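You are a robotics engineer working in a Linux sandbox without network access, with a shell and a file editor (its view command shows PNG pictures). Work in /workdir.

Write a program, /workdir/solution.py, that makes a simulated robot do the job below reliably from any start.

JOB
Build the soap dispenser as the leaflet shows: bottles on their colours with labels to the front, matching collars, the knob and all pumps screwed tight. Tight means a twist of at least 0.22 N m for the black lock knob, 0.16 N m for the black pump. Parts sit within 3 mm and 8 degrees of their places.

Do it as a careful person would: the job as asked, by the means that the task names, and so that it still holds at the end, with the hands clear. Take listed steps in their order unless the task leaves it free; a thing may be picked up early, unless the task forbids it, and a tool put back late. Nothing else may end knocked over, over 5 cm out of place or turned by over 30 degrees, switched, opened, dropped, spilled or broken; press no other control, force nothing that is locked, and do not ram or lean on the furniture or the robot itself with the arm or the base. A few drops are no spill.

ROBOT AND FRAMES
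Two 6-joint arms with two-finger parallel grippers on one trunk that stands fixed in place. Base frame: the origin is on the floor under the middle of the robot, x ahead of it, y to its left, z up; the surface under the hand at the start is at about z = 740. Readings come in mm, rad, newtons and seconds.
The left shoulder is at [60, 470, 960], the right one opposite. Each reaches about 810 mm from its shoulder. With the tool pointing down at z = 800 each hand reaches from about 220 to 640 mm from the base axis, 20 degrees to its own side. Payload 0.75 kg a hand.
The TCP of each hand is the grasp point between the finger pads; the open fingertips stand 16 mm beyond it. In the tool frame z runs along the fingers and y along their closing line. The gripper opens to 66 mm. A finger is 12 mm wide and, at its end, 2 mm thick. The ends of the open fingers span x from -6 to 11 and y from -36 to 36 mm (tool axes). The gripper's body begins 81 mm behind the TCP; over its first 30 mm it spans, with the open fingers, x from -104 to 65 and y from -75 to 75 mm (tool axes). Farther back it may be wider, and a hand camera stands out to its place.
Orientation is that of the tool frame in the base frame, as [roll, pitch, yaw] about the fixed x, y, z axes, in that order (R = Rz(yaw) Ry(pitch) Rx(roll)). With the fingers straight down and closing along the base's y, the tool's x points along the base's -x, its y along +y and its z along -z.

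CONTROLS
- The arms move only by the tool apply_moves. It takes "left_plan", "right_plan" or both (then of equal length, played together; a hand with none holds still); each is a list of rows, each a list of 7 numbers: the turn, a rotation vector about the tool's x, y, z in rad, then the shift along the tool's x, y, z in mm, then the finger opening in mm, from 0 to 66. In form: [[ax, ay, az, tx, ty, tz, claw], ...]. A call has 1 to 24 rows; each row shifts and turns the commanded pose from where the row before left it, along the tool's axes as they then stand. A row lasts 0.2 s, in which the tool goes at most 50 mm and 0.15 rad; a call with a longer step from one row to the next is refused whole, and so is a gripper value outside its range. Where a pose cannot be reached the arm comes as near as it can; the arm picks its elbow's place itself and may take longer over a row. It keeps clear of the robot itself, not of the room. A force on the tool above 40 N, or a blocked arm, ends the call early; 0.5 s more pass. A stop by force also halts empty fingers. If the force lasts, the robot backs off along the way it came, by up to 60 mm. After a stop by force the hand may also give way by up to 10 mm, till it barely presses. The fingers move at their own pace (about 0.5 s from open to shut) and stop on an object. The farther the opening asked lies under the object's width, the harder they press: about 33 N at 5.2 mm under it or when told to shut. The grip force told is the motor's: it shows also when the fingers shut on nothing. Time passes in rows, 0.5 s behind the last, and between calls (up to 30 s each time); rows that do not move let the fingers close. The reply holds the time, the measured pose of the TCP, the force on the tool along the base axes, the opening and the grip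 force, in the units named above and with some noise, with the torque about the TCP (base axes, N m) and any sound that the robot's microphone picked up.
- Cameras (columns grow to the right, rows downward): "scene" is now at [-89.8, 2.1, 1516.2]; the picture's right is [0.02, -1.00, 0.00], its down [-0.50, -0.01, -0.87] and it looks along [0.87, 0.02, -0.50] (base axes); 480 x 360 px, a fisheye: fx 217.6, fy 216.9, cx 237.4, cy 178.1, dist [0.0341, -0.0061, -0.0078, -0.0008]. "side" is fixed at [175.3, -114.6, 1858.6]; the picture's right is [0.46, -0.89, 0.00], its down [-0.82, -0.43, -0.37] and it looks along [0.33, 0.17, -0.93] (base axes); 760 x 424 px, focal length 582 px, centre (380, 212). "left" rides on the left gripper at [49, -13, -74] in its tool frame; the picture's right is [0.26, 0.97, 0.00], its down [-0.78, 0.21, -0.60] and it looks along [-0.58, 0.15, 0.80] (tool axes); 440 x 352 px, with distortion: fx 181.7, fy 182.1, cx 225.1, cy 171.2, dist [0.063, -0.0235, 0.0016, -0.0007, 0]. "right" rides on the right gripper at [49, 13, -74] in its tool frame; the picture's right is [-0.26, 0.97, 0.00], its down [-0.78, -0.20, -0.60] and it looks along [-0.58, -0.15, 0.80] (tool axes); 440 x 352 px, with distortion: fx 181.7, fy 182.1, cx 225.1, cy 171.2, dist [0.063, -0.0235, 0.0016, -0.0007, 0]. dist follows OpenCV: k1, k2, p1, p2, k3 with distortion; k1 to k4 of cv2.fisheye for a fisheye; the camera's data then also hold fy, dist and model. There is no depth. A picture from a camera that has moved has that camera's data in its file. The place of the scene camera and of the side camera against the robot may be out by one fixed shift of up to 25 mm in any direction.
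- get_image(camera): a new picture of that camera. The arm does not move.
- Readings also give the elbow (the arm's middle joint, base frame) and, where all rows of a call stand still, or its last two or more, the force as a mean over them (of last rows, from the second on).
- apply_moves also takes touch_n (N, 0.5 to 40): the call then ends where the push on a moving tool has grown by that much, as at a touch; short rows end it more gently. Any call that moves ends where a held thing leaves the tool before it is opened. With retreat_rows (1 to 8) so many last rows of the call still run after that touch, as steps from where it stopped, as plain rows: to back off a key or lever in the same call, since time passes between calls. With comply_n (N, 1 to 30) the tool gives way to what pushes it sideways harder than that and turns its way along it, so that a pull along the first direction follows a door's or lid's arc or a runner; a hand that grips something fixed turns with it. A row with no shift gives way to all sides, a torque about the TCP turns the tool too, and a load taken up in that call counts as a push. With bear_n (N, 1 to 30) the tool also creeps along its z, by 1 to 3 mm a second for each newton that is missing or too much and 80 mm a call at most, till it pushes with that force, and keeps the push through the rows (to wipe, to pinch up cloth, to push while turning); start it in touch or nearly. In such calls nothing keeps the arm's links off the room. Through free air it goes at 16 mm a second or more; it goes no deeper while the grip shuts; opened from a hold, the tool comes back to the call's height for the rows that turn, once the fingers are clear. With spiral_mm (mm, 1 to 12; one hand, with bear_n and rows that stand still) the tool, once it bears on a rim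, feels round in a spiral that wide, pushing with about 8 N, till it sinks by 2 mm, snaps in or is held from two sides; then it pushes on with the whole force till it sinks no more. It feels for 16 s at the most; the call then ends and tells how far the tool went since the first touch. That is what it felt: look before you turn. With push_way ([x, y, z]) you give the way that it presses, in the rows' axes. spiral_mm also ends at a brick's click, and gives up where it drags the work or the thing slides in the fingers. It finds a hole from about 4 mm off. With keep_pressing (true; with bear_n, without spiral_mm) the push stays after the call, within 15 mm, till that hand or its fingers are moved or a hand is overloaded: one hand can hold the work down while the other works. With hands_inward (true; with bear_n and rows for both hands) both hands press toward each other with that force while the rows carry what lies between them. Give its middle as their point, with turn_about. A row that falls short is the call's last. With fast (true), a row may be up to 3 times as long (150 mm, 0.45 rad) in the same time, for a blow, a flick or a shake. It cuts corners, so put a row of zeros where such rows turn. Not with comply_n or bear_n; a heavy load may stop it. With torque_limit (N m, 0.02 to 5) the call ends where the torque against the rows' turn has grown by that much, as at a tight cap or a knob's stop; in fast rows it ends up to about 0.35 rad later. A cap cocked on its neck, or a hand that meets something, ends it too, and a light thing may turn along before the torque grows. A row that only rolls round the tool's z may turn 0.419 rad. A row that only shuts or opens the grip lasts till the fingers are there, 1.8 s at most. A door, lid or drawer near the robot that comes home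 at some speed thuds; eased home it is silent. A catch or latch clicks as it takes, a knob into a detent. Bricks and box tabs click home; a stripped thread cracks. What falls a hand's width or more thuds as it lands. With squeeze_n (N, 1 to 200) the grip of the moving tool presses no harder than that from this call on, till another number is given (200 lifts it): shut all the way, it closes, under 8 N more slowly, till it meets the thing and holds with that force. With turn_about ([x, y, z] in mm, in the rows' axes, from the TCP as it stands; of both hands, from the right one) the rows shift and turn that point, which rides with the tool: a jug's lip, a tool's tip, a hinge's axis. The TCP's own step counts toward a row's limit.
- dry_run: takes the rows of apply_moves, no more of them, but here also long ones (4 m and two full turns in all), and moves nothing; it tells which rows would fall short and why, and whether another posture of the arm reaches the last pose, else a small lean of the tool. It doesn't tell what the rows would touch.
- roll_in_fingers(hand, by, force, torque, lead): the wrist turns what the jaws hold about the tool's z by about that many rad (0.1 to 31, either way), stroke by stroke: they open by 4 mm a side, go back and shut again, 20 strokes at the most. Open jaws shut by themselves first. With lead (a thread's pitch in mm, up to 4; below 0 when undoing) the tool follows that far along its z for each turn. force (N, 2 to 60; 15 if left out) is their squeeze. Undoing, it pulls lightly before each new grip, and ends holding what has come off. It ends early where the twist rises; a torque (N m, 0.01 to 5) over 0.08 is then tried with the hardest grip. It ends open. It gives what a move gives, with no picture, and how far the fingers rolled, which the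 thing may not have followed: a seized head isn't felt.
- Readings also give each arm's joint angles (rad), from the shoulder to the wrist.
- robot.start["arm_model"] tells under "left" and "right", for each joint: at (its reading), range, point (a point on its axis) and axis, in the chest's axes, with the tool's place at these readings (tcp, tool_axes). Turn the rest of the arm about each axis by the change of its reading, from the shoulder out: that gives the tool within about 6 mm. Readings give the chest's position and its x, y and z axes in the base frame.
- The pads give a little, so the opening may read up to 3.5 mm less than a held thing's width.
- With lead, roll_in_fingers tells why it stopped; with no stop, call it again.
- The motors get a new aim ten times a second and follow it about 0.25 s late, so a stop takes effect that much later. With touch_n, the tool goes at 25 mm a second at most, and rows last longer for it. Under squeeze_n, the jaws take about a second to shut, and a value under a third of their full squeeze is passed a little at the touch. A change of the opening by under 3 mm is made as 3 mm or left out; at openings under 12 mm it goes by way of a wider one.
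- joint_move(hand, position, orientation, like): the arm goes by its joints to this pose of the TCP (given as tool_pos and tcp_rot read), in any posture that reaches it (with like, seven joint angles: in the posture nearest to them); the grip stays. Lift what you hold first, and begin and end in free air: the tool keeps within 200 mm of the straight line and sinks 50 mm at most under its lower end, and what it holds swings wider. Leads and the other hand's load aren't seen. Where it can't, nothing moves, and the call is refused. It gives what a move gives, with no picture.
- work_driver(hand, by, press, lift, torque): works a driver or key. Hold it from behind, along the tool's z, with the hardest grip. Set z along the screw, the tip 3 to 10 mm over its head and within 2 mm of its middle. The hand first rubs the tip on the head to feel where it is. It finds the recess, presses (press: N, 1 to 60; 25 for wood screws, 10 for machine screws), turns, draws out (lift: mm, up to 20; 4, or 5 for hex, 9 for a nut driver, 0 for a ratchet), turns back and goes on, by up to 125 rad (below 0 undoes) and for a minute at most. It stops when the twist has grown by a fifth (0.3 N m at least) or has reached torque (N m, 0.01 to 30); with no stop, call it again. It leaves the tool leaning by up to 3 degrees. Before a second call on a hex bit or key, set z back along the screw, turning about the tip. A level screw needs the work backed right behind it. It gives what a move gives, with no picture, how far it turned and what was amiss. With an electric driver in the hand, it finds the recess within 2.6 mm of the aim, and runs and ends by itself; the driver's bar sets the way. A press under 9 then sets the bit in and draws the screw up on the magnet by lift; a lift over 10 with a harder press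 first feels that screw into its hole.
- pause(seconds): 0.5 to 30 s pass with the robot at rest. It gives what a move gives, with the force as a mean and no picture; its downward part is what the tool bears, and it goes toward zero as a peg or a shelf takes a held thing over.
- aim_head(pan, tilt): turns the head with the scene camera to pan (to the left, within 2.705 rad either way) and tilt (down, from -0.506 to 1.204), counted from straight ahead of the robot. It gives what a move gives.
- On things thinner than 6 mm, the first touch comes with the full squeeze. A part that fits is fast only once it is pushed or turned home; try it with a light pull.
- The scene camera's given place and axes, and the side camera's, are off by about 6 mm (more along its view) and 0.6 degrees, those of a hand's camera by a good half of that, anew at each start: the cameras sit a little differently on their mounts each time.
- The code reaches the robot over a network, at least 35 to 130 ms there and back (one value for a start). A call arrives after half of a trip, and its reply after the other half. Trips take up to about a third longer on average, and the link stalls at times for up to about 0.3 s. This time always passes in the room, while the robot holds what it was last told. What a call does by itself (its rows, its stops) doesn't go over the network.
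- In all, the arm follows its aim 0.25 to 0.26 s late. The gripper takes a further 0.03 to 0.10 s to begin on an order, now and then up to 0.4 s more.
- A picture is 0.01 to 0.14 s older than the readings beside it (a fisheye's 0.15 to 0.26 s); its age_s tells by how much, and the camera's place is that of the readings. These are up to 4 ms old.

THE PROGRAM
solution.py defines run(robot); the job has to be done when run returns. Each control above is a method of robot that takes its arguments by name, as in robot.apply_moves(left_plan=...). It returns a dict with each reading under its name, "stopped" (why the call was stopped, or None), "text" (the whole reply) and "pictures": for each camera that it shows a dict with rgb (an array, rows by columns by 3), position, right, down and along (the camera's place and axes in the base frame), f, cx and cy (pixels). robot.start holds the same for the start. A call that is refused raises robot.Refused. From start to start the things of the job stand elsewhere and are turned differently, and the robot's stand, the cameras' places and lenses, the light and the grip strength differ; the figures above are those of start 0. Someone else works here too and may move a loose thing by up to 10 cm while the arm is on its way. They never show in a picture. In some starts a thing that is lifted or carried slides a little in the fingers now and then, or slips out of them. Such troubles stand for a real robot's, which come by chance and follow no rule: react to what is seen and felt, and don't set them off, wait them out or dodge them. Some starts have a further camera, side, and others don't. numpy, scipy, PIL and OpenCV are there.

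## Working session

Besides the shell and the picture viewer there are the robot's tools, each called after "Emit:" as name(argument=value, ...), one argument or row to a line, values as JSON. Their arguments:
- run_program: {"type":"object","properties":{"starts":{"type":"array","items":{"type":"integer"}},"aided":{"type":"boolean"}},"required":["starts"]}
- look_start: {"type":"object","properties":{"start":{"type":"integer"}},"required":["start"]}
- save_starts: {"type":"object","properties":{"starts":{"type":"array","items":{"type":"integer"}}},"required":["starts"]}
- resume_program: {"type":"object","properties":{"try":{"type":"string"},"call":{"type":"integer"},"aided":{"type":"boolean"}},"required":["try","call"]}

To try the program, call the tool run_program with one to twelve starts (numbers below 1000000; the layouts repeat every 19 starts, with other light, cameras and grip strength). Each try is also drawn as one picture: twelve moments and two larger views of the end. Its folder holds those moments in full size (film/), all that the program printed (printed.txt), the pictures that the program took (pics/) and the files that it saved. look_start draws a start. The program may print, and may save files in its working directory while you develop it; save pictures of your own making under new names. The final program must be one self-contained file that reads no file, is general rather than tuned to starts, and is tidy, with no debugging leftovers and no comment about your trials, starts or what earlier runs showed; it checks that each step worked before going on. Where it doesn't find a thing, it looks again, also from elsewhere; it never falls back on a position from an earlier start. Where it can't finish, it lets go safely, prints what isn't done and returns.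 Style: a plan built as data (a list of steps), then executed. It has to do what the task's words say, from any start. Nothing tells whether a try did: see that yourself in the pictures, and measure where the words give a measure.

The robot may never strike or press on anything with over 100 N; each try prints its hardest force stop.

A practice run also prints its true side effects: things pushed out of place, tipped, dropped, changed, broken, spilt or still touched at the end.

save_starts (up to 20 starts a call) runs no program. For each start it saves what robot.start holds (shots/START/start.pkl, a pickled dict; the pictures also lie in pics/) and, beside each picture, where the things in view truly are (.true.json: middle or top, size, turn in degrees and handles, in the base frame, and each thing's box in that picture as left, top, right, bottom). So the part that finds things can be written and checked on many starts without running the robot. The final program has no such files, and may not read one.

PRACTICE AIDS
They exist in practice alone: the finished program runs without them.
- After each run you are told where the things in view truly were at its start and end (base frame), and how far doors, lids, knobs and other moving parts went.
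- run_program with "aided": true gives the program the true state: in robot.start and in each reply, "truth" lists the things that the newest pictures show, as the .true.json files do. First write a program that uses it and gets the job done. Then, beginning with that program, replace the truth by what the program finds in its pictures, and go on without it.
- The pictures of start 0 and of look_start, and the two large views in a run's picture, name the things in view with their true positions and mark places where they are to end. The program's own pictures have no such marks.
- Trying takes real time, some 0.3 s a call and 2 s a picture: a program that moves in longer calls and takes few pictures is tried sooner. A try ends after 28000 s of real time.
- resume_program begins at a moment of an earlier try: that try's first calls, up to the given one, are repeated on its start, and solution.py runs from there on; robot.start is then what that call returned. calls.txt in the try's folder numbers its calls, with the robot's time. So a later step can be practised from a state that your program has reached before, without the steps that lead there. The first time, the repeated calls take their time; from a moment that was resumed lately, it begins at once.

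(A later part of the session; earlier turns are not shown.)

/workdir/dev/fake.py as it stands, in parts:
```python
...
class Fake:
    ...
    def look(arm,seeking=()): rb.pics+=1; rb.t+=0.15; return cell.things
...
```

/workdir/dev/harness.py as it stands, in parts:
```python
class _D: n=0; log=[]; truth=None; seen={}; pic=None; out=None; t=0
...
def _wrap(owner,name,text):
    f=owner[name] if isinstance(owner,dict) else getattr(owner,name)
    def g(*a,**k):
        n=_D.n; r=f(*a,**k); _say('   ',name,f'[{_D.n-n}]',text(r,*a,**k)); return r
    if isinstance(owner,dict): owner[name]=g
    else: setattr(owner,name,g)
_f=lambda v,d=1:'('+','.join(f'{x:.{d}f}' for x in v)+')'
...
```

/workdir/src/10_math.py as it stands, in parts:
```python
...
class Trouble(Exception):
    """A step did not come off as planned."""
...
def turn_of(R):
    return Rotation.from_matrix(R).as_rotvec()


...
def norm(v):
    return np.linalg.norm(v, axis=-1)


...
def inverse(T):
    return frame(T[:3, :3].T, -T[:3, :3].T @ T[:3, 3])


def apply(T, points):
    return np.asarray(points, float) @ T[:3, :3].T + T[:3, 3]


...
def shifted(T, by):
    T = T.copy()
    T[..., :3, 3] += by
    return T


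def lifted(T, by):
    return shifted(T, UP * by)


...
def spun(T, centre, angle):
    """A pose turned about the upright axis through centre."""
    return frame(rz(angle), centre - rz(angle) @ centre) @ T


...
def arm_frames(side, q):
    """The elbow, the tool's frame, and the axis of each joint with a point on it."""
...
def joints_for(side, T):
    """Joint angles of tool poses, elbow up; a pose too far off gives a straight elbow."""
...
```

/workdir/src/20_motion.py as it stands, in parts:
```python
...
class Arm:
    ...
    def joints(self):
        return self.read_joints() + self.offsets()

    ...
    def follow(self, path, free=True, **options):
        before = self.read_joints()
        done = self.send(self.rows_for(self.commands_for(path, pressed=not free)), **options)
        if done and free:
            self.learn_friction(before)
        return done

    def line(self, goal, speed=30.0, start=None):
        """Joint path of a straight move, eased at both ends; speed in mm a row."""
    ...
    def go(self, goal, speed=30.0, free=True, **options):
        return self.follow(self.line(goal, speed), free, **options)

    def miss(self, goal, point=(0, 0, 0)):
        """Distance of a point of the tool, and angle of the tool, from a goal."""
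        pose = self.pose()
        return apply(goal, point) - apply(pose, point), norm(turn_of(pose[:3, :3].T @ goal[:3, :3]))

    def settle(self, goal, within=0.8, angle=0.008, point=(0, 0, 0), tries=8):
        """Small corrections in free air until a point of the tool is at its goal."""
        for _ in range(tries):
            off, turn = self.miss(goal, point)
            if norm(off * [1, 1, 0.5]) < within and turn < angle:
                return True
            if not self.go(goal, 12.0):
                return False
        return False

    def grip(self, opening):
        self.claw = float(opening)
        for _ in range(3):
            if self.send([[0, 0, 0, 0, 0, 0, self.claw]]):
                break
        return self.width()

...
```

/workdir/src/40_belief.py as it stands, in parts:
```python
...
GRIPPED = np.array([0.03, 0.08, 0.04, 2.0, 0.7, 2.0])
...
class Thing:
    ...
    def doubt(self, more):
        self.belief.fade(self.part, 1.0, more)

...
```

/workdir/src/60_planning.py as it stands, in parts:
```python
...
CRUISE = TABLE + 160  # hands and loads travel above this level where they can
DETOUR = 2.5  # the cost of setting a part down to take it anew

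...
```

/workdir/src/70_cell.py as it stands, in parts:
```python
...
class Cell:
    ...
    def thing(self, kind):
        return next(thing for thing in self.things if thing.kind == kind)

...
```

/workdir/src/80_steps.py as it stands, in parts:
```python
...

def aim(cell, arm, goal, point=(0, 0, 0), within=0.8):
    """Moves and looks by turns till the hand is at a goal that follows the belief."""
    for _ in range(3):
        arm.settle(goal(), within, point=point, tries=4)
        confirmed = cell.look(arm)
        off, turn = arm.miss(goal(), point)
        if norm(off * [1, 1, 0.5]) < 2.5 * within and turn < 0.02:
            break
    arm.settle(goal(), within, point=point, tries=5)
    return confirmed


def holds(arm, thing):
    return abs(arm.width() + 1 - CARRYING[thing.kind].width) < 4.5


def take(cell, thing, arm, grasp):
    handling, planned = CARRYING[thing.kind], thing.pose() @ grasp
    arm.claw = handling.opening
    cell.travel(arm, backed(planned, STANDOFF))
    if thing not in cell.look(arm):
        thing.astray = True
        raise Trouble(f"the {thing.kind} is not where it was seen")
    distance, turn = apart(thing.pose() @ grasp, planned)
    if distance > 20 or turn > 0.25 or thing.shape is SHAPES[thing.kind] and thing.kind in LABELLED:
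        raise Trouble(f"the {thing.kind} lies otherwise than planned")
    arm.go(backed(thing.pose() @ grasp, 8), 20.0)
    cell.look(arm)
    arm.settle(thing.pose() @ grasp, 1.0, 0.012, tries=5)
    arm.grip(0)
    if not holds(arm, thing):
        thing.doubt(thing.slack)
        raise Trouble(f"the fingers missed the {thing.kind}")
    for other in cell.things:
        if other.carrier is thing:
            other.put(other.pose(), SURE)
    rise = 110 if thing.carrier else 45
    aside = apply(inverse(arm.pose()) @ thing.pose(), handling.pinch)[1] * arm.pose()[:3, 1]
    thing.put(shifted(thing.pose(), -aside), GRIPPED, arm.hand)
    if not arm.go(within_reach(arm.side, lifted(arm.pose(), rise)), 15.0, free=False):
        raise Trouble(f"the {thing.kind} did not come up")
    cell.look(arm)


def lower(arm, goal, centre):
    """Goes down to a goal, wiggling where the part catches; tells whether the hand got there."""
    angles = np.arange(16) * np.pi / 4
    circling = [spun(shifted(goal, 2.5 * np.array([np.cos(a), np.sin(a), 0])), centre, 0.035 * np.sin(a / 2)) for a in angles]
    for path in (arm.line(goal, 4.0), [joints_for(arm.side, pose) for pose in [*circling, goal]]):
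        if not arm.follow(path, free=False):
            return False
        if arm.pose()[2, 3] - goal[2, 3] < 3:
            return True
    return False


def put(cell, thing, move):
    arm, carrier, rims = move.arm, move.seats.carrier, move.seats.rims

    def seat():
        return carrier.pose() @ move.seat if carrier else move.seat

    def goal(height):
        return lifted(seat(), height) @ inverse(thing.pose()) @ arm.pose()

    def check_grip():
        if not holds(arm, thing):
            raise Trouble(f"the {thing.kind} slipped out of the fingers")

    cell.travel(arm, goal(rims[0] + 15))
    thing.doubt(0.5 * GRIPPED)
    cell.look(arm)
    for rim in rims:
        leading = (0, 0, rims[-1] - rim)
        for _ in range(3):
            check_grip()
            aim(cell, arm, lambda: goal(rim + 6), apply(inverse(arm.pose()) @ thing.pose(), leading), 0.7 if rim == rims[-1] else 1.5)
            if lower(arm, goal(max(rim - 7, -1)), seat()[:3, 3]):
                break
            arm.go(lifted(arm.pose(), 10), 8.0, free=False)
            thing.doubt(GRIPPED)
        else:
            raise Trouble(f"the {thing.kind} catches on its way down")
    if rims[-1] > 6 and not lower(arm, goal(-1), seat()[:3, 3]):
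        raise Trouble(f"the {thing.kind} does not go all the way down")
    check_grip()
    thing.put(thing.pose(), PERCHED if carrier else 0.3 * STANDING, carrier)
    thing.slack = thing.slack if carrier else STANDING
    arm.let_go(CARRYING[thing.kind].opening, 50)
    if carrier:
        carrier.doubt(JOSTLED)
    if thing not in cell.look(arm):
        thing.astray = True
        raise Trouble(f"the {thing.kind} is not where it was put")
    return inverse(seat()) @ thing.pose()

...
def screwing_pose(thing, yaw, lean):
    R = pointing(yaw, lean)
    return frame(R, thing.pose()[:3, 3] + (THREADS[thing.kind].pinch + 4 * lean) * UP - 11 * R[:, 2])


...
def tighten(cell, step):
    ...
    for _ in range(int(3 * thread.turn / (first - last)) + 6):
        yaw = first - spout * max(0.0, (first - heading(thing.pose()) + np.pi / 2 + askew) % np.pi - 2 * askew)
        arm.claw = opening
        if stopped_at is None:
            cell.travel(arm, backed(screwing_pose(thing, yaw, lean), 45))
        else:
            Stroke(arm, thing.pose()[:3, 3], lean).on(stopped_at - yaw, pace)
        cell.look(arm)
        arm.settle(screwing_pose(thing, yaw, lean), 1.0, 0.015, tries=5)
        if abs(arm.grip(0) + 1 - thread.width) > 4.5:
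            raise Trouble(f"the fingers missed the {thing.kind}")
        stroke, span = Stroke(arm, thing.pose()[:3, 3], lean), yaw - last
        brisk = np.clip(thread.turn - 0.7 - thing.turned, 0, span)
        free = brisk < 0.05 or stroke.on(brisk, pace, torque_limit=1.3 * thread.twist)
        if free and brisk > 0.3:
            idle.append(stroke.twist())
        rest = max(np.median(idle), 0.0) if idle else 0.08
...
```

```bash
cd /workdir && cat dev/harness.py dev/snap.py dev/mk.sh dev/allfake.sh; cat src/30_shapes.py
```

```text
class _D: n=0; log=[]; truth=None; seen={}; pic=None; out=None; t=0
def _say(*a): print(f"#{_D.n} t{_D.t:.0f}",*a,file=_D.out,flush=True)
def _where(): return '>'.join(f.name for f in _tb.extract_stack() if f.name in('survey','take','put','aim','lower','tighten','recover','seek','seek_label','let_go','settle','travel','park','wring','on','grip','finish'))
_call=Link.call
def _logged(s,c,**a):
    r=_call(s,c,**a); _D.n+=1; _D.t=r.get('t',_D.t)
    _D.log.append((_D.n,c,_where(),a,{k:v for k,v in r.items() if k not in('pictures','arm_model')}))
    if c=='get_image':
        _D.truth=r.get('truth'); _D.pic=r['pictures'][a['camera']]
        dump_state((_D.cell,a['camera'],_D.pic,_D.truth,[_D.cell.things.index(t) for t in getattr(_D,'seeking',())]),f'snaps/look{_D.n}.pk')
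    if r.get('stopped') or 'out of reach' in r['text'] or 'heard' in r['text'] or 'sound' in r['text']:
        _say('   >>',_where(),' | '.join(l for l in r['text'].split('\n') if not l.startswith(('left_','right_','t:','chest','head','left joints','right joints','taken')))[:330])
    return r
Link.call=_logged
_observe,_fit0=observe,fit
def observe(view,things,belief):
    _D.seen=_observe(view,things,belief); return _D.seen
_look=Cell.look
def _looked(s,arm,seeking=()):
    _D.seeking=seeking; known=[t for t in s.things if t.known and not t.astray]; t0=_tm.process_time(); r=_look(s,arm,seeking)
    new=[short(t.kind) for t in s.things if t.known and not t.astray and t not in known]
    _say('  look',arm.side[0],_where(),f'{_tm.process_time()-t0:.1f}s',('NEW '+' '.join(new)) if new else '',tell(s,_D.seen,_D.truth)); return r
Cell.look=_looked
_plan_move=plan_move
def plan_move(arms,scenery,thing,seats,spare):
    m=_plan_move(arms,scenery,thing,seats,spare)
    _say(f" plan {thing.kind} {m.arm.side} cost {m.cost:.1f} lean {np.arccos(min(1,-m.grasp[2,2]))*np.sign(-m.grasp[2,0]):.2f}",'' if m.seats is seats else f'via {m.seat[:2,3].round()}'); return m
_plan_strokes=plan_strokes
def plan_strokes(*a):
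    o=_plan_strokes(*a); _say(f" strokes {o[0].side} lean {o[1]} span {o[3]-o[2]:.1f}"); return o
def _wrap(owner,name,text):
    f=owner[name] if isinstance(owner,dict) else getattr(owner,name)
    def g(*a,**k):
        n=_D.n; r=f(*a,**k); _say('   ',name,f'[{_D.n-n}]',text(r,*a,**k)); return r
    if isinstance(owner,dict): owner[name]=g
    else: setattr(owner,name,g)
_f=lambda v,d=1:'('+','.join(f'{x:.{d}f}' for x in v)+')'
_wrap(Arm,'settle',lambda r,s,goal,within=0,angle=0,point=(0,0,0),tries=0:f"{r} {_f(s.miss(goal,point)[0])} {1e3*s.miss(goal,point)[1]:.0f}mrad q3 {s.read_joints()[2]:.2f}")
_wrap(Arm,'grip',lambda r,s,o:f"{o} -> {r} F{_f(s.reading('wrist_force'),0)} grip {s.reading('finger_force')}")
_wrap(_G,'lower',lambda r,arm,goal,*a:f"{r} {_f(arm.miss(goal)[0])} F{_f(arm.reading('wrist_force'),0)} w {arm.width()}")
_wrap(_G,'put',lambda r,*a:f"off {_f(r[:3,3])} turn {_f(np.degrees(turn_of(r[:3,:3])))}")
_wrap(Stroke,'on',lambda r,s,angle,*a,**k:f"{r} {angle:.2f} made {s.made():.2f} twist {s.twist():.2f} lead {1e3*s.arm.lead()[5]:.0f} w {s.arm.width()}")
_recover=recover
def recover(cell):
    import sys; _say(' TROUBLE',sys.exc_info()[1]); _recover(cell)
_perform,_survey,_build,_Cell,_run=perform,survey,build_plan,Cell,run
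class _Stop(BaseException): pass
def perform(cell,step):
    k=_D.words.index(step.words); dump_state((cell,_D.n,k),f'snaps/step{k}.pk'); _say(f'STEP {k}',step.words)
    if k>=STOP_AT: raise _Stop
    _perform(cell,step)
    if step.action is tighten: _say(' turned',[round(t.turned,2) for t in cell.things if t.turned])
def build_plan(stand):
    plan=_build(stand); _D.words=[s.words for s in plan]; return plan[_D.first:]
def run(robot):
    _os.makedirs('snaps',exist_ok=True); _D.out=open('trace.txt','w'); _D.first=0
    if RESUME:
        _D.cell,_D.n,_D.first=load_state(RESUME); _D.cell.link.robot=robot; _D.cell.link.readings=robot.start; _G['survey']=lambda cell:None
    else: _D.cell=_Cell(robot)
    keep=_D.cell; _G['Cell']=type('Cell',(),{'__new__':lambda c,r:(_G.__setitem__('Cell',_Cell),keep)[1]})
    try: _run(robot)
    except _Stop: pass
    finally: _say('END'); _pk.dump(_D.log,open('calls.pk','wb'))


# ---- development harness
import pickle as _pk, io as _io, time as _tm, traceback as _tb, os as _os
_G=globals()
_NAMES={'dispenser stand':'stand','orange shampoo bottle':'orange bottle','green conditioner bottle':'green bottle','blue shower gel bottle':'blue bottle','lock plate':'plate','black lock knob':'knob','black pump':'pump','oak plate rest':'rest','oak pump rack':'rack'}
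def _table():
    t={k:v for k,v in _G.items() if isinstance(v,type) and not k.startswith('_') and k not in('Rotation',)}
    t.update({'S'+k:v for k,v in SHAPES.items()}); t.update({'L'+k:v for k,v in LABELLED.items()}); return t
View.__getstate__=lambda s:{k:v for k,v in s.__dict__.items() if k not in('light','contrast','likeness','lens')}|{'lens':{k:v for k,v in s.lens.items() if k!='rgb'}}
Link.__getstate__=lambda s:{'readings':{k:v for k,v in s.readings.items() if k not in('pictures','truth')}}
def dump_state(obj,path):
    ids={id(v):k for k,v in _table().items()}
    class P(_pk.Pickler):
        def persistent_id(s,o): return ids.get(id(o))
    with open(path,'wb') as f: P(f).dump(obj)
def load_state(path):
    t=_table()
    class U(_pk.Unpickler):
        def persistent_load(s,k): return t[k]
    return U(open(path,'rb')).load()
def short(k): return k[:2]+k.split()[-1][:2] if ' ' in k else k[:4]
def centre_of(t):
    off={'plate':[0,21.5,2],'pump':[0,-9,-25],'stand':[0,0,64],'rack':[0,0,54],'leaflet':[0,0,132],'knob':[0,0,9],'rest':[0,0,7]}.get(t.kind,[0,0,63.5 if 'bottle' in t.kind else 4.5])
    return apply(t.pose(),off)
def error_of(t,truth):
    c=centre_of(t); ts=[x for x in truth if _NAMES.get(x['name'],x['name'])==t.kind]
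    if not ts: return None
    x=min(ts,key=lambda x:norm(x['centre']-c)); per={'rack':180,'knob':1e-9}.get(t.kind,1e-9 if 'collar' in t.kind else 90 if 'bottle' in t.kind and len(t.shape.solids)==3 else 360)
    return c-x['centre'],((np.degrees(heading(t.pose()))-x['yaw']+per/2)%per-per/2)*(x['tilt']<20),x
def tell(cell,seen,truth):
    out=[]
    for t,(m,n) in seen.items():
        e=error_of(t,truth) if truth else None; tilt=np.degrees(np.arccos(min(1,t.pose()[2,2])))
        s=f"{'^' if isinstance(t.carrier,Calibration) else ''}{short(t.kind)}{'!' if t.astray else ''} {m:.2f}/{n}"
        if e: s+=f" ({e[0][0]:.0f},{e[0][1]:.0f},{e[0][2]:.0f}|{e[1]:.0f}"+(f" t{tilt:.0f}:{e[2]['tilt']}" if max(tilt,e[2]['tilt'])>1.5 else '')+')'
        out.append(s)
    return '  '.join(out)
# usage: mk.sh [stop_at] [resume snapshot]
cd /workdir; { cat src/*.py dev/snap.py; echo "STOP_AT=${1:-99}; RESUME='${2:-}'"; cat dev/harness.py; } > solution.py; python3 -c "exec(open('solution.py').read())" && echo built
cd /workdir/dev; timeout 550 python3 fake.py "${1:-list(range(19))}[::2]" > /tmp/a.txt 2>&1 & timeout 550 python3 fake.py "${1:-list(range(19))}[1::2]" > /tmp/b.txt 2>&1; wait; cat /tmp/a.txt /tmp/b.txt | grep -a -v "is built" | uniq -c | sed 's/Not done.*//; s/^ *1 //' | cut -c1-420

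# ---------------------------------------------------------------- shapes (mm, each in its own frame)

TABLE = 740.0
COLOURS = ("orange", "green", "blue")
TINTS = (*COLOURS, "black", "white", "wood", "metal", "shade")
METAL = TINTS.index("metal")
POCKET_X = {"orange": -85.0, "green": 0.0, "blue": 85.0}
POCKET_Y, POST_Y = -16.0, 40.0
FLOOR, WALL_TOP, SHOULDERS, PLATE_TOP, NECK_TOP, STUD_TOP = 10.0, 24.0, 110.0, 114.0, 137.0, 128.0
RACK_HOLES, RACK_TOP, REST_TOP = (-74.0, 0.0, 74.0), 108.0, 14.0


class Solid:
    """A box or an upright rod. Holes are (x, y, radius); a traced solid's outline is sought in pictures."""

    def __init__(self, tint, x, y, z, is_rod=False, bevel=0.0, holes=(), traced=True, pitch=0.0):
        spans = np.array([x, y, z], float)
        self.tint, self.is_rod, self.bevel, self.traced = tint, is_rod, bevel, traced
        self.half = (spans[:, 1] - spans[:, 0]) / 2
        self.frame = frame(rx(pitch), spans.mean(1))
        self.holes = [(np.array(hole[:2]) - spans.mean(1)[:2], hole[2]) for hole in holes]

    def rim(self, corners, height, facing):
        """Edges round a prism: both ends, and the normals of the two faces that meet there."""
        corners = np.c_[corners, np.zeros(len(corners))]
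        ends = np.roll(corners, -1, 0)
        sides = facing * unit(np.cross(ends - corners, UP))
        edges = [(a + up * height * UP, b + up * height * UP, n, up * UP)
                 for up in (-1, 1) for a, b, n in zip(corners, ends, sides)]
        if facing > 0 and height > 0.5:
            edges += [(a - height * UP, a + height * UP, n, m) for a, n, m in zip(corners, sides, np.roll(sides, 1, 0))]
        return edges

    def edge_samples(self):
        """Rows of point, tangent, two face normals and bevel."""
        core = self.half - self.bevel
        corners = circle(core[0]) if self.is_rod else np.array([[1, 1], [-1, 1], [-1, -1], [1, -1]]) * core[:2]
        edges = [(*edge, self.bevel) for edge in self.rim(corners, core[2], 1)]
        for centre, radius in self.holes:
            edges += [(*edge, 0.0) for edge in self.rim(centre + circle(radius), self.half[2], -1)]
        R, rows = self.frame[:3, :3], []
        for a, b, first, second, bevel in edges:
            count = int(np.clip(norm(b - a) / 2.5, 1, 10 if self.is_rod else 50))
            rows += [[*apply(self.frame, a + (b - a) * (k + 0.5) / count), *R @ (b - a) / count,
                      *R @ first, *R @ second, bevel] for k in range(count)]
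        return np.array(rows)

    def skin(self):
        """Points on the solid's sides."""
        levels = np.linspace(-self.half[2], self.half[2], int(self.half[2] / 8) + 2)
        if self.is_rod:
            ring = circle(self.half[0], 10 if self.half[0] > 4 else 3)
        else:
            xs, ys = (np.linspace(-half, half, int(half / 9) + 2) for half in self.half[:2])
            ring = [(x, y) for x in xs for y in ys if x in xs[[0, -1]] or y in ys[[0, -1]]]
        return apply(self.frame, [(*point, z) for point in ring for z in levels])


def circle(radius, count=40):
    angles = np.arange(count) * 2 * np.pi / count
    return radius * np.c_[np.cos(angles), np.sin(angles)]


def about(middle, half):
    return middle - half, middle + half


def rod(tint, radius, z, at=(0, 0), **more):
    return Solid(tint, about(at[0], radius), about(at[1], radius), z, is_rod=True, **more)


class Shape:
    def __init__(self, solids):
        self.solids, self.tints = solids, np.array([TINTS.index(solid.tint or "metal") for solid in solids])
        traced = [(k, solid.edge_samples()) for k, solid in enumerate(solids) if solid.traced]
        self.edges = np.vstack([rows for _, rows in traced] or [np.zeros((0, 13))])
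        self.owner = np.array([k for k, rows in traced for _ in rows], int)
        self.skin = np.vstack([solid.skin() for solid in solids if solid.half.min() > 0.5])

    def outline(self, eye):
        """The edge samples that form outlines as seen from eye: points, tangents, outward ways, solids."""
        sight = eye - self.edges[:, :3]
        chosen = (np.sum(self.edges[:, 6:9] * sight, 1) > 0) != (np.sum(self.edges[:, 9:12] * sight, 1) > 0)
        edges = self.edges[chosen]
        outward = unit(np.cross(edges[:, 3:6], sight[chosen]))
        outward *= np.sign(np.sum(outward * (edges[:, 6:9] + edges[:, 9:12]), 1))[:, None]
        return edges[:, :3] + edges[:, 12:] * outward, edges[:, 3:6], outward, self.owner[chosen]


def faced(tint, x, y, z, side_tint=None, **more):
    """A solid of which only the top face is traced."""
    return [Solid(side_tint, x, y, (z[0], z[1] - 0.1), traced=False, **more), Solid(tint, x, y, (z[1] - 0.1, z[1]), **more)]


def stand_shape():
    solids = [Solid("metal", (-130, 130), (-55, 55), (0, FLOOR), traced=False),
              rod("metal", 7, (FLOOR, SHOULDERS), (0, POST_Y), traced=False),
              rod("metal", 4, (SHOULDERS, STUD_TOP), (0, POST_Y), traced=False)]
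    for colour, x in POCKET_X.items():
        solids.append(Solid(colour, about(x, 23.2), about(POCKET_Y, 23.2), (FLOOR, FLOOR + 0.4)))
        for side in (-28.25, 28.25):
            solids += faced("metal", about(x + side, 1.5), about(POCKET_Y, 29.75), (FLOOR, WALL_TOP), "metal")
            solids += faced("metal", about(x, 29.75), about(POCKET_Y + side, 1.5), (FLOOR, WALL_TOP), "metal")
    return Shape(solids)


def bottle_shape(colour, *label):
    return Shape([Solid(colour, (-26, 26), (-26, 26), (0, 100), bevel=3.2),
                  rod(colour, 11.8, (100, 127), bevel=0.8), rod("shade", 9.75, (127, 127.1)), *label])


SHAPES = {
    "stand": stand_shape(),
    "plate": Shape(faced("metal", (-119.6, 119.6), (-26.7, 26.7), (0, 4), holes=[(x, 0, 13.2) for x in POCKET_X.values()])
                   + faced("metal", (-15.9, 15.9), (26.7, 69.8), (0, 4), holes=[(0, POST_Y - POCKET_Y, 5)])),
    "rest": Shape([Solid("wood", about(x, 8), (-35, 35), (0, REST_TOP - 0.5), traced=False) for x in (-52, 52)]),
    "knob": Shape([rod("black", 14, (0, 18.2), bevel=2.2)]),
    "pump": Shape([rod("black", 16.4, (-0.2, 18.8), bevel=2.2), rod("black", 11.5, (32.7, 44), bevel=1.2),
                   Solid("black", (-4.2, 4.2), (-34, 0), (36.5, 43), bevel=1.5), rod("metal", 4.5, (18, 32), traced=False),
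                   rod("white", 5.5, (-23, 0)), rod("white", 2.5, (-94, -23))]),
    "rack": Shape([Solid("wood", (-110, 110), (-22, 22), (96, RACK_TOP), bevel=1.0),
                   Solid("wood", (-110, 110), (-35, 35), (0, 8.5), bevel=1.5),
                   Solid("wood", (-110, -102), (-22, 22), (8, 96)), Solid("wood", (102, 110), (-22, 22), (8, 96))]),
    "leaflet": Shape([Solid("white", (-210, 210), about(-29, 1), about(132.5, 148.5), pitch=-0.47),
                      Solid("white", (-200, 200), (-20, 96), (0, 100), traced=False)]),
    "room": Shape([Solid("black", (-300, 180), (-620, 620), (770, 828), traced=False)]),
    **{f"{colour} bottle": bottle_shape(colour) for colour in COLOURS},
    **{f"{colour} collar": Shape(faced(colour, (-19.7, 19.7), (-19.7, 19.7), (0, 9), is_rod=True, holes=[(0, 0, 12.5)]))
       for colour in COLOURS},
}
LABELLED = {f"{colour} bottle": bottle_shape(colour, Solid("white", (-20, 20), (-26.3, -26), (28, 84.5))) for colour in COLOURS}


class Scenery:
    """The solids of the known things at their places, for casting rays and measuring clearance."""

    def __init__(self, things):
        things = [thing for thing in things if thing.known]
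        self.solids = [solid for thing in things for solid in thing.shape.solids]
        self.frames = np.vstack([thing.pose() @ [solid.frame for solid in thing.shape.solids] for thing in things])
        self.half = np.array([solid.half for solid in self.solids])
        self.is_rod = np.array([solid.is_rod for solid in self.solids])
        self.tints = np.concatenate([*(thing.shape.tints for thing in things), [METAL]])
        counts = np.cumsum([0] + [len(thing.shape.solids) for thing in things])
        self.first = dict(zip(things, counts))

    def first_hits(self, eye, targets):
        """For the ray from eye through each target, the index of the solid that it meets first (or -1) and how far off."""
        ways, nearest, hits = unit(targets - eye), np.full(len(targets), np.inf), np.full(len(targets), -1)
        for k, solid in enumerate(self.solids):
            R, centre = self.frames[k, :3, :3], self.frames[k, :3, 3]
            near = np.flatnonzero(norm(centre - eye) ** 2 - np.maximum(ways @ (centre - eye), 0) ** 2 < solid.half @ solid.half)
            if not len(near):
                continue
            origin, way, half = (eye - centre) @ R, ways[near] @ R + 1e-12, solid.half - 0.3 * solid.bevel
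            low, high = (-np.sign(way) * half - origin) / way, (np.sign(way) * half - origin) / way
            enter, leave = low.max(1), high.min(1)
            if solid.is_rod:
                a, b = np.sum(way[:, :2] ** 2, 1), way[:, :2] @ origin[:2]
                root = np.sqrt(np.maximum(b * b - a * (origin[:2] @ origin[:2] - half[0] ** 2), 0))
                enter, leave = np.maximum(enter, (-b - root) / a), np.minimum(leave, (-b + root) / a)
            met = (enter < leave) & (enter > 0) & (enter < nearest[near])
            for middle, radius in solid.holes:
                met &= np.max([norm(origin[:2] + way[:, :2] * t[:, None] - middle) for t in (enter, leave)], 0) > radius
            nearest[near[met]], hits[near[met]] = enter[met], k
        return hits, nearest

    def gaps(self, points, radii=0.0, cap=30.0, floor=TABLE):
        """How far balls are from the nearest solid or the table, up to cap."""
        radii = np.broadcast_to(radii, points.shape[:-1]).ravel()
        flat = points.reshape(-1, 3)
        gaps = np.minimum(flat[:, 2] - floor - radii, cap)
        low, high = (flat - radii[:, None]).min(0), (flat + radii[:, None]).max(0)
        extent = np.einsum("kij,kj->ki", np.abs(self.frames[:, :3, :3]), self.half) + cap
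        centres = self.frames[:, :3, 3]
        for k in np.flatnonzero(np.all((centres - extent < high) & (centres + extent > low), 1) & (self.half.min(1) > 0.5)):
            near = np.flatnonzero(flat[:, 2] - radii < centres[k, 2] + extent[k, 2])
            beyond = np.abs((flat[near] - centres[k]) @ self.frames[k, :3, :3])
            if self.is_rod[k]:
                beyond[:, 0], beyond[:, 1] = np.hypot(beyond[:, 0], beyond[:, 1]), -1e3
            beyond -= self.half[k]
            gaps[near] = np.minimum(gaps[near], norm(np.maximum(beyond, 0)) + np.minimum(beyond.max(1), 0) - radii[near])
        return gaps.reshape(points.shape[:-1])
```

```bash
cd /workdir && python3 - <<'EOF'
import re
p='src/20_motion.py'; s=open(p).read()
old=s[s.index("    def settle(self"):s.index("    def grip(self")]
new='''    def trimmed(self, q, goal, point):
        """Joint angles near q that bring a point of the tool over its goal; the heavy joints move in jerks and are left alone."""
        pose, axes, points = arm_frames(self.side, q)
        weights, light = np.array([1, 1, 0.1, 30, 30, 120]), np.array([1, 0, 0, 1, 1, 1])
        effects = np.c_[np.cross(axes, apply(pose, point) - points), axes] * weights * light[:, None]
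        wanted = np.r_[apply(goal, point) - apply(pose, point), turn_of(goal[:3, :3] @ pose[:3, :3].T)] * weights
        return q + np.linalg.lstsq(effects.T, wanted, rcond=1e-3)[0]

    def settle(self, goal, within=0.8, point=(0, 0, 0), height=3.0):
        """Small corrections in free air until a point of the tool is at its goal."""
        for attempt in range(6):
            off, turn = self.miss(goal, point)
            near = norm(off[:2]) < 4 and abs(off[2]) < height * (1 + attempt // 3) and turn < 0.025
            if near and norm(off[:2]) < within * (1 + 0.15 * attempt):
                return True
            if not (self.follow([self.trimmed(self.joints(), goal, point)]) if near else self.go(goal, 12.0)):
                return False
        return False

'''
s=s.replace(old,new); open(p,'w').write(s)

p='src/80_steps.py'; s=open(p).read()
old=s[s.index("def aim("):s.index("def holds(")]
new='''def aim(cell, arm, goal, point, within):
    """Moves and looks by turns till a point of the tool is at a goal that follows the belief."""
    for _ in range(3):
        arm.settle(goal(), 2.5, point)
        cell.look(arm)
        off, turn = arm.miss(goal(), point)
        if norm(off) < 5 and turn < 0.03:
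            break
    arm.settle(goal(), within, point)


'''
s=s.replace(old,new)
old=s[s.index("def lower("):s.index("def put(")]
new='''def lower(arm, depth, point):
    """Goes straight down, wiggling a point of the tool where the part catches; tells whether the hand got there."""
    goal = lifted(arm.pose(), -depth)
    circling = [spun(shifted(goal, 2.5 * np.array([np.cos(a), np.sin(a), 0])), apply(goal, point), 0.035 * np.sin(a / 2))
                for a in np.arange(16) * np.pi / 4]
    for path in (arm.line(goal, 4.0), [arm.trimmed(joints_for(arm.side, goal), pose, point) for pose in [*circling, goal]]):
        if not arm.follow(path, free=False):
            return False
        if arm.pose()[2, 3] - goal[2, 3] < 4.5:
            return True
    return False


'''
s=s.replace(old,new)
old=s[s.index("    for rim in rims:\n"):s.index("    check_grip()\n    thing.put")]
new='''    for rim in rims:
        for _ in range(3):
            check_grip()
            leading = apply(inverse(arm.pose()) @ thing.pose(), (0, 0, rims[-1] - rim))
            aim(cell, arm, lambda: goal(rim + 6), leading, 0.6 if rim == rims[-1] else 1.5)
            if lower(arm, height() - max(rim - 7.5, -2), leading):
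                break
            arm.go(lifted(arm.pose(), 16), 8.0, free=False)
            thing.doubt(GRIPPED)
        else:
            raise Trouble(f"the {thing.kind} catches on its way down")
    if height() > 1.5:
        arm.go(goal(-2), 4.0, free=False)
    if height() > 4:
        raise Trouble(f"the {thing.kind} does not go all the way down")
'''
s=s.replace(old,new)
s=s.replace('''    def check_grip():
''','''    def height():
        return thing.pose()[2, 3] - seat()[2, 3]

    def check_grip():
''')
s=s.replace("arm.settle(thing.pose() @ grasp, 1.0, 0.012, tries=5)","arm.settle(thing.pose() @ grasp, 0.8, (0, 0, handling.depth), 1.5)")
s=s.replace("arm.settle(screwing_pose(thing, yaw, lean), 1.0, 0.015, tries=5)","arm.settle(screwing_pose(thing, yaw, lean), 0.8, (0, 0, 11), 2.0)")
open(p,'w').write(s)

p='src/60_planning.py'; s=open(p).read()
s=s.replace("DETOUR = 2.5","DETOUR = 3.2"); open(p,'w').write(s)

p='dev/harness.py'; s=open(p).read()
s=s.replace("lambda r,s,goal,within=0,angle=0,point=(0,0,0),tries=0:","lambda r,s,goal,within=0,point=(0,0,0),height=0:")
s=s.replace("""lambda r,arm,goal,*a:f"{r} {_f(arm.miss(goal)[0])} F""","""lambda r,arm,depth,*a:f"{r} depth {depth:.1f} moved {_f(arm.pose()[:3,3]-_D.before[:3,3])} F""")
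s=s.replace("_wrap(_G,'lower'","_lower=lower\ndef lower(arm,*a): _D.before=arm.pose(); return _lower(arm,*a)\n_wrap(_G,'lower'")
open(p,'w').write(s)
EOF
bash dev/mk.sh && cat dev/fake.py | head -80
```

```text
built
# kinematic check of planning and step logic on the true layouts, without physics or pictures
import os; os.environ['OMP_NUM_THREADS']=os.environ['OPENBLAS_NUM_THREADS']='1'
from lib import *; load(globals(),'99')
from layouts import layout
NAMES={'dispenser stand':'stand','orange shampoo bottle':'orange bottle','green conditioner bottle':'green bottle','blue shower gel bottle':'blue bottle','lock plate':'plate','black lock knob':'knob','black pump':'pump','oak plate rest':'rest','oak pump rack':'rack'}
def true_pose(t):
    k=NAMES.get(t['name'],t['name']); R=rz(np.radians(t['yaw'])); c=np.array(t['centre'],float)
    off={'plate':[0,21.5,2],'pump':[0,-9,-25]}.get(k,[0,0,t['size'][2]/2])
    return k,frame(R,c-R@off)
class Fake:
    class Refused(Exception): pass
    def __init__(s,n):
        s.start=pickle.load(open(f'/workdir/shots/{n}/start.pkl','rb')); s.r=dict(s.start); s.t=0; s.calls=0; s.pics=0; s.cell=None; s.plan=0; s.room=9
    def aim_head(s,**k): return s.r
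    def apply_moves(s,left_plan=None,right_plan=None,**o):
        side='left' if left_plan else 'right'; rows=left_plan or right_plan; r=s.r=dict(s.r); a=s.cell.arms[side]; T=a.command.copy()
        assert len(rows)<=24; told=False
        for row in rows:
            roll=norm(np.array(row[3:6]))<1e-9 and norm(np.array(row[:2]))<1e-9
            assert norm(np.array(row[3:6]))<=50 and norm(np.array(row[:3]))<=(0.419 if roll else 0.15),row
            T=T@nudge(np.array(row[:6])); q=joints_for(side,T); room=np.minimum(q-JOINT_LOW,JOINT_HIGH-q)
            if room.min()<-0.02 and not told:
                told=True; import traceback; print('    LIMIT',side,q,[f.name for f in traceback.extract_stack()[4:-3]])
        s.t+=0.2*len(rows)+0.6; s.calls+=1
        r[side+'_tool_pos']=T[:3,3]; r[side+'_tcp_rot']=Rotation.from_matrix(T[:3,:3]).as_euler('xyz'); r['text']=''; r['stopped']=None
        r[side+'_grip_width']=rows[-1][6] or s.width; r[side+'_wrist_force']=[0,0,0]
        r[side+'_moment']=[0,0,0]
        return r
def world(n):
    out=[]
    for name,ts in layout(n).items():
        for t in ts:
            k,T=true_pose(t)
            if k in SHAPES: out.append((k,T,t))
    return out
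WORLD=pickle.load(open('/workdir/dev/worlds.pkl','rb')) if os.path.exists('/workdir/dev/worlds.pkl') else {}
def one(n,verbose=True):
    rb=Fake(n); cell=Cell(rb); rb.cell=cell; cell.belief.state[:]=0
    for a in cell.arms.values(): a.slide*=0
    Arm.learn_friction=lambda s,b:None
    for k,T,inrack in sorted(WORLD[n],key=lambda e:e[0]!='rack'):
        t=next(t for t in cell.things if t.kind==k and not t.known); t.put(T,STANDING,cell.thing('rack') if inrack else None)
        if k in LABELLED: t.shape=LABELLED[k]
    def look(arm,seeking=()): rb.pics+=1; rb.t+=0.15; return cell.things
    cell.look=look; cell.look_over=lambda:None
    g=globals(); log=[]
    def pm(arms,scenery,thing,seats,spare):
        t=time.time(); m=PM(arms,scenery,thing,seats,spare); rb.width=CARRYING[thing.kind].width
        if not isinstance(thing.carrier,Calibration):
            lean=np.arccos(-m.grasp[2,2])*np.sign(-m.grasp[2,0])
            log.append(f"{thing.kind[:2]}{thing.kind.split()[-1][:2] if ' ' in thing.kind else ''}:{m.arm.side[0].upper()}{m.cost:.1f}/{lean:.1f}{'*' if m.seats is not seats else ''}")
        rb.plan=max(getattr(rb,'plan',0),time.time()-t)
        return m
    def ps(cell,thing,opening):
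        o=PS(cell,thing,opening); log.append(f"[{o[0].side[0].upper()} lean {o[1]} span {o[3]-o[2]:.1f}]"); rb.width=THREADS[thing.kind].width
        Stroke.twist=lambda s:max(0,thing.turned+s.made()-THREADS[thing.kind].turn)*2
        return o
    g['plan_move'],g['plan_strokes'],g['Cell']=pm,ps,lambda robot:cell
    try: run(rb)
    finally: g['plan_move'],g['plan_strokes'],g['Cell']=PM,PS,CELL
    print(n,' '.join(log),f'| t {rb.t:.0f} calls {rb.calls} pics {rb.pics} plan {rb.plan:.1f}s',flush=True)
PM,PS,CELL=plan_move,plan_strokes,Cell
if __name__=='__main__':
    for n in eval(sys.argv[1]): one(n)
```

Emit:
run_program(
  starts=[2,10,5,0],
  aided=true,
)

```text
start 2: the program ran to its end; ended at 993 s after 657 calls; force stops 1, the hardest at 40 N; side effects: none; picture: runs/026_start2/film.png
truly, at the start (base frame, mm): dispenser stand middle [407.0, -165.0, 804.0], turned -96.0 degrees; orange shampoo bottle middle [370.0, 242.0, 803.0], turned -69.0 degrees; green conditioner bottle middle [376.0, 20.0, 803.0], turned -70.0 degrees; blue shower gel bottle middle [460.0, 55.0, 803.0], turned -63.0 degrees; lock plate middle [242.0, -213.0, 756.0], turned -86.0 degrees; orange collar middle [215.0, 14.0, 744.0], turned -139.0 degrees; green collar middle [235.0, 174.0, 744.0], turned -109.0 degrees; blue collar middle [287.0, 16.0, 744.0], turned -56.0 degrees; black lock knob middle [326.0, -472.0, 749.0], turned -111.0 degrees; black pump middle [435.0, -421.0, 823.0], turned -114.0 degrees; black pump middle [418.0, -494.0, 823.0], turned -98.0 degrees; black pump middle [401.0, -565.0, 823.0], turned -90.0 degrees; oak pump rack middle [426.0, -495.0, 794.0], turned -104.0 degrees; oak plate rest middle [220.0, -215.0, 747.0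], turned -86.0 degrees; leaflet middle [654.0, -109.0, 873.0], turned -84.0 degrees
truly, at the end (base frame, mm): dispenser stand middle [402.0, -166.0, 804.0], turned -94.0 degrees; orange shampoo bottle middle [391.0, -80.0, 814.0], turned -96.0 degrees; green conditioner bottle middle [385.0, -165.0, 814.0], turned -96.0 degrees; blue shower gel bottle middle [378.0, -250.0, 814.0], turned -96.0 degrees; lock plate middle [407.0, -165.0, 852.0], turned -94.0 degrees; orange collar middle [392.0, -80.0, 859.0], turned 128.0 degrees; green collar middle [385.0, -164.0, 859.0], turned -150.0 degrees; blue collar middle [377.0, -249.0, 859.0], turned -153.0 degrees; black lock knob middle [441.0, -169.0, 863.0], turned -37.0 degrees; black pump middle [369.0, -248.0, 838.0], turned -103.0 degrees; black pump middle [389.0, -88.0, 838.0], turned -12.0 degrees; black pump middle [381.0, -157.0, 838.0], turned -154.0 degrees; oak pump rack middle [430.0, -494.0, 794.0], turned -105.0 degrees
While trying to set the lock knob on the post: the knob catches on its way down.
While trying to set the lock knob on the post: the knob catches on its way down.
While trying to screw the pump of the green bottle tight: the fingers missed the pump.
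While trying to screw the pump of the green bottle tight: the fingers missed the pump.
While trying to screw the pump of the green bottle tight: the fingers missed the pump.
The dispenser is built.

start 10: the program ran to its end; ended at 519 s after 275 calls; force stops 0; side effects: none; picture: runs/026_start10/film.png
truly, at the start (base frame, mm): dispenser stand middle [435.0, -26.0, 804.0], turned -87.0 degrees; orange shampoo bottle middle [573.0, 369.0, 803.0], turned -55.0 degrees; green conditioner bottle middle [568.0, 155.0, 803.0], turned -125.0 degrees; blue shower gel bottle middle [572.0, 272.0, 803.0], turned -5.0 degrees; lock plate middle [280.0, -58.0, 756.0], turned -85.0 degrees; orange collar middle [472.0, 208.0, 744.0], turned -72.0 degrees; green collar middle [352.0, 355.0, 744.0], turned -80.0 degrees; blue collar middle [388.0, 187.0, 744.0], turned -18.0 degrees; black lock knob middle [282.0, -233.0, 749.0], turned -121.0 degrees; black pump middle [431.0, -313.0, 823.0], turned -110.0 degrees; black pump middle [417.0, -386.0, 823.0], turned -94.0 degrees; black pump middle [405.0, -458.0, 823.0], turned -86.0 degrees; oak plate rest middle [259.0, -60.0, 747.0], turned -85.0 degrees; leaflet middle [653.0, -139.0, 873.0], turned -81.0 degrees; oak pump rack middle [426.0, -387.0, 794.0], turned -100.0 degrees
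truly, at the end (base frame, mm): dispenser stand middle [435.0, -27.0, 804.0], turned -88.0 degrees; orange shampoo bottle middle [416.0, 58.0, 813.0], turned -88.0 degrees; green conditioner bottle middle [419.0, -27.0, 813.0], turned -87.0 degrees; blue shower gel bottle middle [423.0, -112.0, 813.0], turned -88.0 degrees; lock plate middle [441.0, -26.0, 852.0], turned -87.0 degrees; orange collar middle [472.0, 208.0, 744.0], turned -72.0 degrees; green collar middle [352.0, 355.0, 744.0], turned -80.0 degrees; blue collar middle [388.0, 187.0, 744.0], turned -18.0 degrees; black lock knob middle [474.0, -25.0, 871.0], turned -28.0 degrees; black pump middle [431.0, -313.0, 823.0], turned -110.0 degrees; black pump middle [417.0, -386.0, 823.0], turned -94.0 degrees; black pump middle [405.0, -458.0, 823.0], turned -86.0 degrees; oak pump rack middle [426.0, -387.0, 794.0], turned -100.0 degrees
While trying to lay the lock plate over the necks: the plate is not where it was put.
While trying to lay the lock plate over the necks: the plate does not go all the way down.
While trying to set the lock knob on the post: the knob does not sit in its place.
While trying to set the lock knob on the post: the knob did not come up.
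While trying to set the lock knob on the post: no hand can bring the knob to its place.
While trying to set the lock knob on the post: no hand can bring the knob to its place.
While trying to set the lock knob on the post: no hand can bring the knob to its place.
While trying to set the lock knob on the post: no hand can bring the knob to its place.
While trying to set the lock knob on the post: no hand can bring the knob to its place.
While trying to set the lock knob on the post: no hand can bring the knob to its place.
Giving up: it was not possible to set the lock knob on the post. Not done: set the lock knob on the post; screw the lock knob tight; put the blue collar on its bottle; put the green collar on its bottle; put the orange collar on its bottle; set a pump into the orange bottle; screw the pump of the orange bottle tight; set a pump into the green bottle; screw the pump of the green bottle tight; set a pump into the blue bottle; screw the pump of the blue bottle tight

start 5: the program ran to its end; ended at 366 s after 211 calls; force stops 0; side effects: none; picture: runs/026_start5/film.png
truly, at the start (base frame, mm): dispenser stand middle [443.0, -40.0, 804.0], turned -99.0 degrees; orange shampoo bottle middle [435.0, 316.0, 803.0], turned -90.0 degrees; green conditioner bottle middle [496.0, 149.0, 803.0], turned -96.0 degrees; blue shower gel bottle middle [541.0, 297.0, 803.0], turned -161.0 degrees; lock plate middle [279.0, -54.0, 756.0], turned -80.0 degrees; orange collar middle [280.0, 238.0, 744.0], turned -89.0 degrees; green collar middle [340.0, 311.0, 744.0], turned -59.0 degrees; blue collar middle [340.0, 137.0, 744.0], turned -96.0 degrees; black lock knob middle [297.0, -276.0, 749.0], turned 171.0 degrees; black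 pump middle [553.0, -316.0, 823.0], turned -109.0 degrees; black pump middle [540.0, -390.0, 823.0], turned -93.0 degrees; black pump middle [523.0, -535.0, 754.0], turned 40.0 degrees; oak plate rest middle [258.0, -58.0, 747.0], turned -80.0 degrees; oak pump rack middle [549.0, -390.0, 794.0], turned -99.0 degrees; leaflet middle [692.0, -12.0, 873.0], turned -97.0 degrees
truly, at the end (base frame, mm): dispenser stand middle [443.0, -40.0, 804.0], turned -99.0 degrees; orange shampoo bottle middle [266.0, 70.0, 803.0], turned -81.0 degrees; green conditioner bottle middle [337.0, -21.0, 780.0], turned -100.0 degrees; blue shower gel bottle middle [354.0, -113.0, 780.0], turned -99.0 degrees; lock plate middle [253.0, -9.0, 756.0], turned -97.0 degrees; orange collar middle [280.0, 238.0, 744.0], turned -89.0 degrees; green collar middle [340.0, 311.0, 744.0], turned -59.0 degrees; blue collar middle [340.0, 137.0, 744.0], turned -96.0 degrees; black lock knob middle [297.0, -276.0, 749.0], turned 171.0 degrees; black pump middle [553.0, -316.0, 823.0], turned -109.0 degrees; black pump middle [540.0, -390.0, 823.0], turned -93.0 degrees; black pump middle [523.0, -535.0, 754.0], turned 40.0 degrees
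While trying to lay the lock plate over the necks: the plate does not go all the way down.
While trying to lay the lock plate over the necks: the plate is not where it was put.
While trying to lay the lock plate over the necks: the plate does not go all the way down.
While trying to lay the lock plate over the necks: the plate does not go all the way down.
While trying to lay the lock plate over the necks: the plate slipped out of the fingers.
While trying to lay the lock plate over the necks: no hand can bring the plate to its place.
While trying to lay the lock plate over the necks: no hand can bring the plate to its place.
While trying to lay the lock plate over the necks: no hand can bring the plate to its place.
Giving up: it was not possible to lay the lock plate over the necks. Not done: lay the lock plate over the necks; set the lock knob on the post; screw the lock knob tight; put the blue collar on its bottle; put the green collar on its bottle; put the orange collar on its bottle; set a pump into the orange bottle; screw the pump of the orange bottle tight; set a pump into the green bottle; screw the pump of the green bottle tight; set a pump into the blue bottle; screw the pump of the blue bottle tight

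start 0: the program ran to its end; ended at 481 s after 257 calls; force stops 0; side effects: dp shampoo is still touched; picture: runs/026_start0/film.png
truly, at the start (base frame, mm): dispenser stand middle [512.0, 19.0, 804.0], turned 83.0 degrees; orange shampoo bottle middle [556.0, 390.0, 803.0], turned -86.0 degrees; green conditioner bottle middle [493.0, 213.0, 803.0], turned -87.0 degrees; blue shower gel bottle middle [641.0, 324.0, 803.0], turned 127.0 degrees; lock plate middle [358.0, 0.0, 756.0], turned -94.0 degrees; orange collar middle [388.0, 288.0, 744.0], turned -49.0 degrees; green collar middle [317.0, 329.0, 744.0], turned -71.0 degrees; blue collar middle [317.0, 204.0, 744.0], turned 24.0 degrees; black lock knob middle [404.0, -207.0, 749.0], turned -93.0 degrees; black pump middle [511.0, -213.0, 754.0], turned -90.0 degrees; black pump middle [526.0, -326.0, 823.0], turned -76.0 degrees; black pump middle [557.0, -442.0, 758.0], turned -105.0 degrees; oak plate rest middle [337.0, 2.0, 747.0], turned -94.0 degrees
truly, at the end (base frame, mm): dispenser stand middle [512.0, 19.0, 804.0], turned 83.0 degrees; orange shampoo bottle middle [210.0, -28.0, 800.0], turned -180.0 degrees; green conditioner bottle middle [493.0, 213.0, 803.0], turned -87.0 degrees; blue shower gel bottle middle [641.0, 324.0, 803.0], turned 127.0 degrees; lock plate middle [358.0, 0.0, 756.0], turned -94.0 degrees; orange collar middle [388.0, 288.0, 744.0], turned -49.0 degrees; green collar middle [317.0, 329.0, 744.0], turned -71.0 degrees; blue collar middle [317.0, 204.0, 744.0], turned 24.0 degrees; black lock knob middle [404.0, -207.0, 749.0], turned -93.0 degrees; black pump middle [511.0, -213.0, 754.0], turned -90.0 degrees; black pump middle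 [526.0, -326.0, 823.0], turned -76.0 degrees; black pump middle [557.0, -442.0, 758.0], turned -105.0 degrees
While trying to stand the orange bottle on its colour: the orange bottle is not where it was put.
While trying to stand the orange bottle on its colour: the orange bottle is not where it was seen.
While trying to stand the orange bottle on its colour: the orange bottle is not where it was seen.
While trying to stand the orange bottle on its colour: the orange bottle is not where it was seen.
While trying to stand the orange bottle on its colour: the orange bottle is not where it was seen.
While trying to stand the orange bottle on its colour: the orange bottle is not where it was seen.
While trying to stand the orange bottle on its colour: the orange bottle is not where it was seen.
While trying to stand the orange bottle on its colour: the orange bottle is not where it was seen.
Giving up: it was not possible to stand the orange bottle on its colour. Not done: stand the orange bottle on its colour; stand the green bottle on its colour; stand the blue bottle on its colour; lay the lock plate over the necks; set the lock knob on the post; screw the lock knob tight; put the orange collar on its bottle; put the green collar on its bottle; put the blue collar on its bottle; set a pump into the blue bottle; screw the pump of the blue bottle tight; set a pump into the green bottle; screw the pump of the green bottle tight; set a pump into the orange bottle; screw the pump of the orange bottle tight
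```

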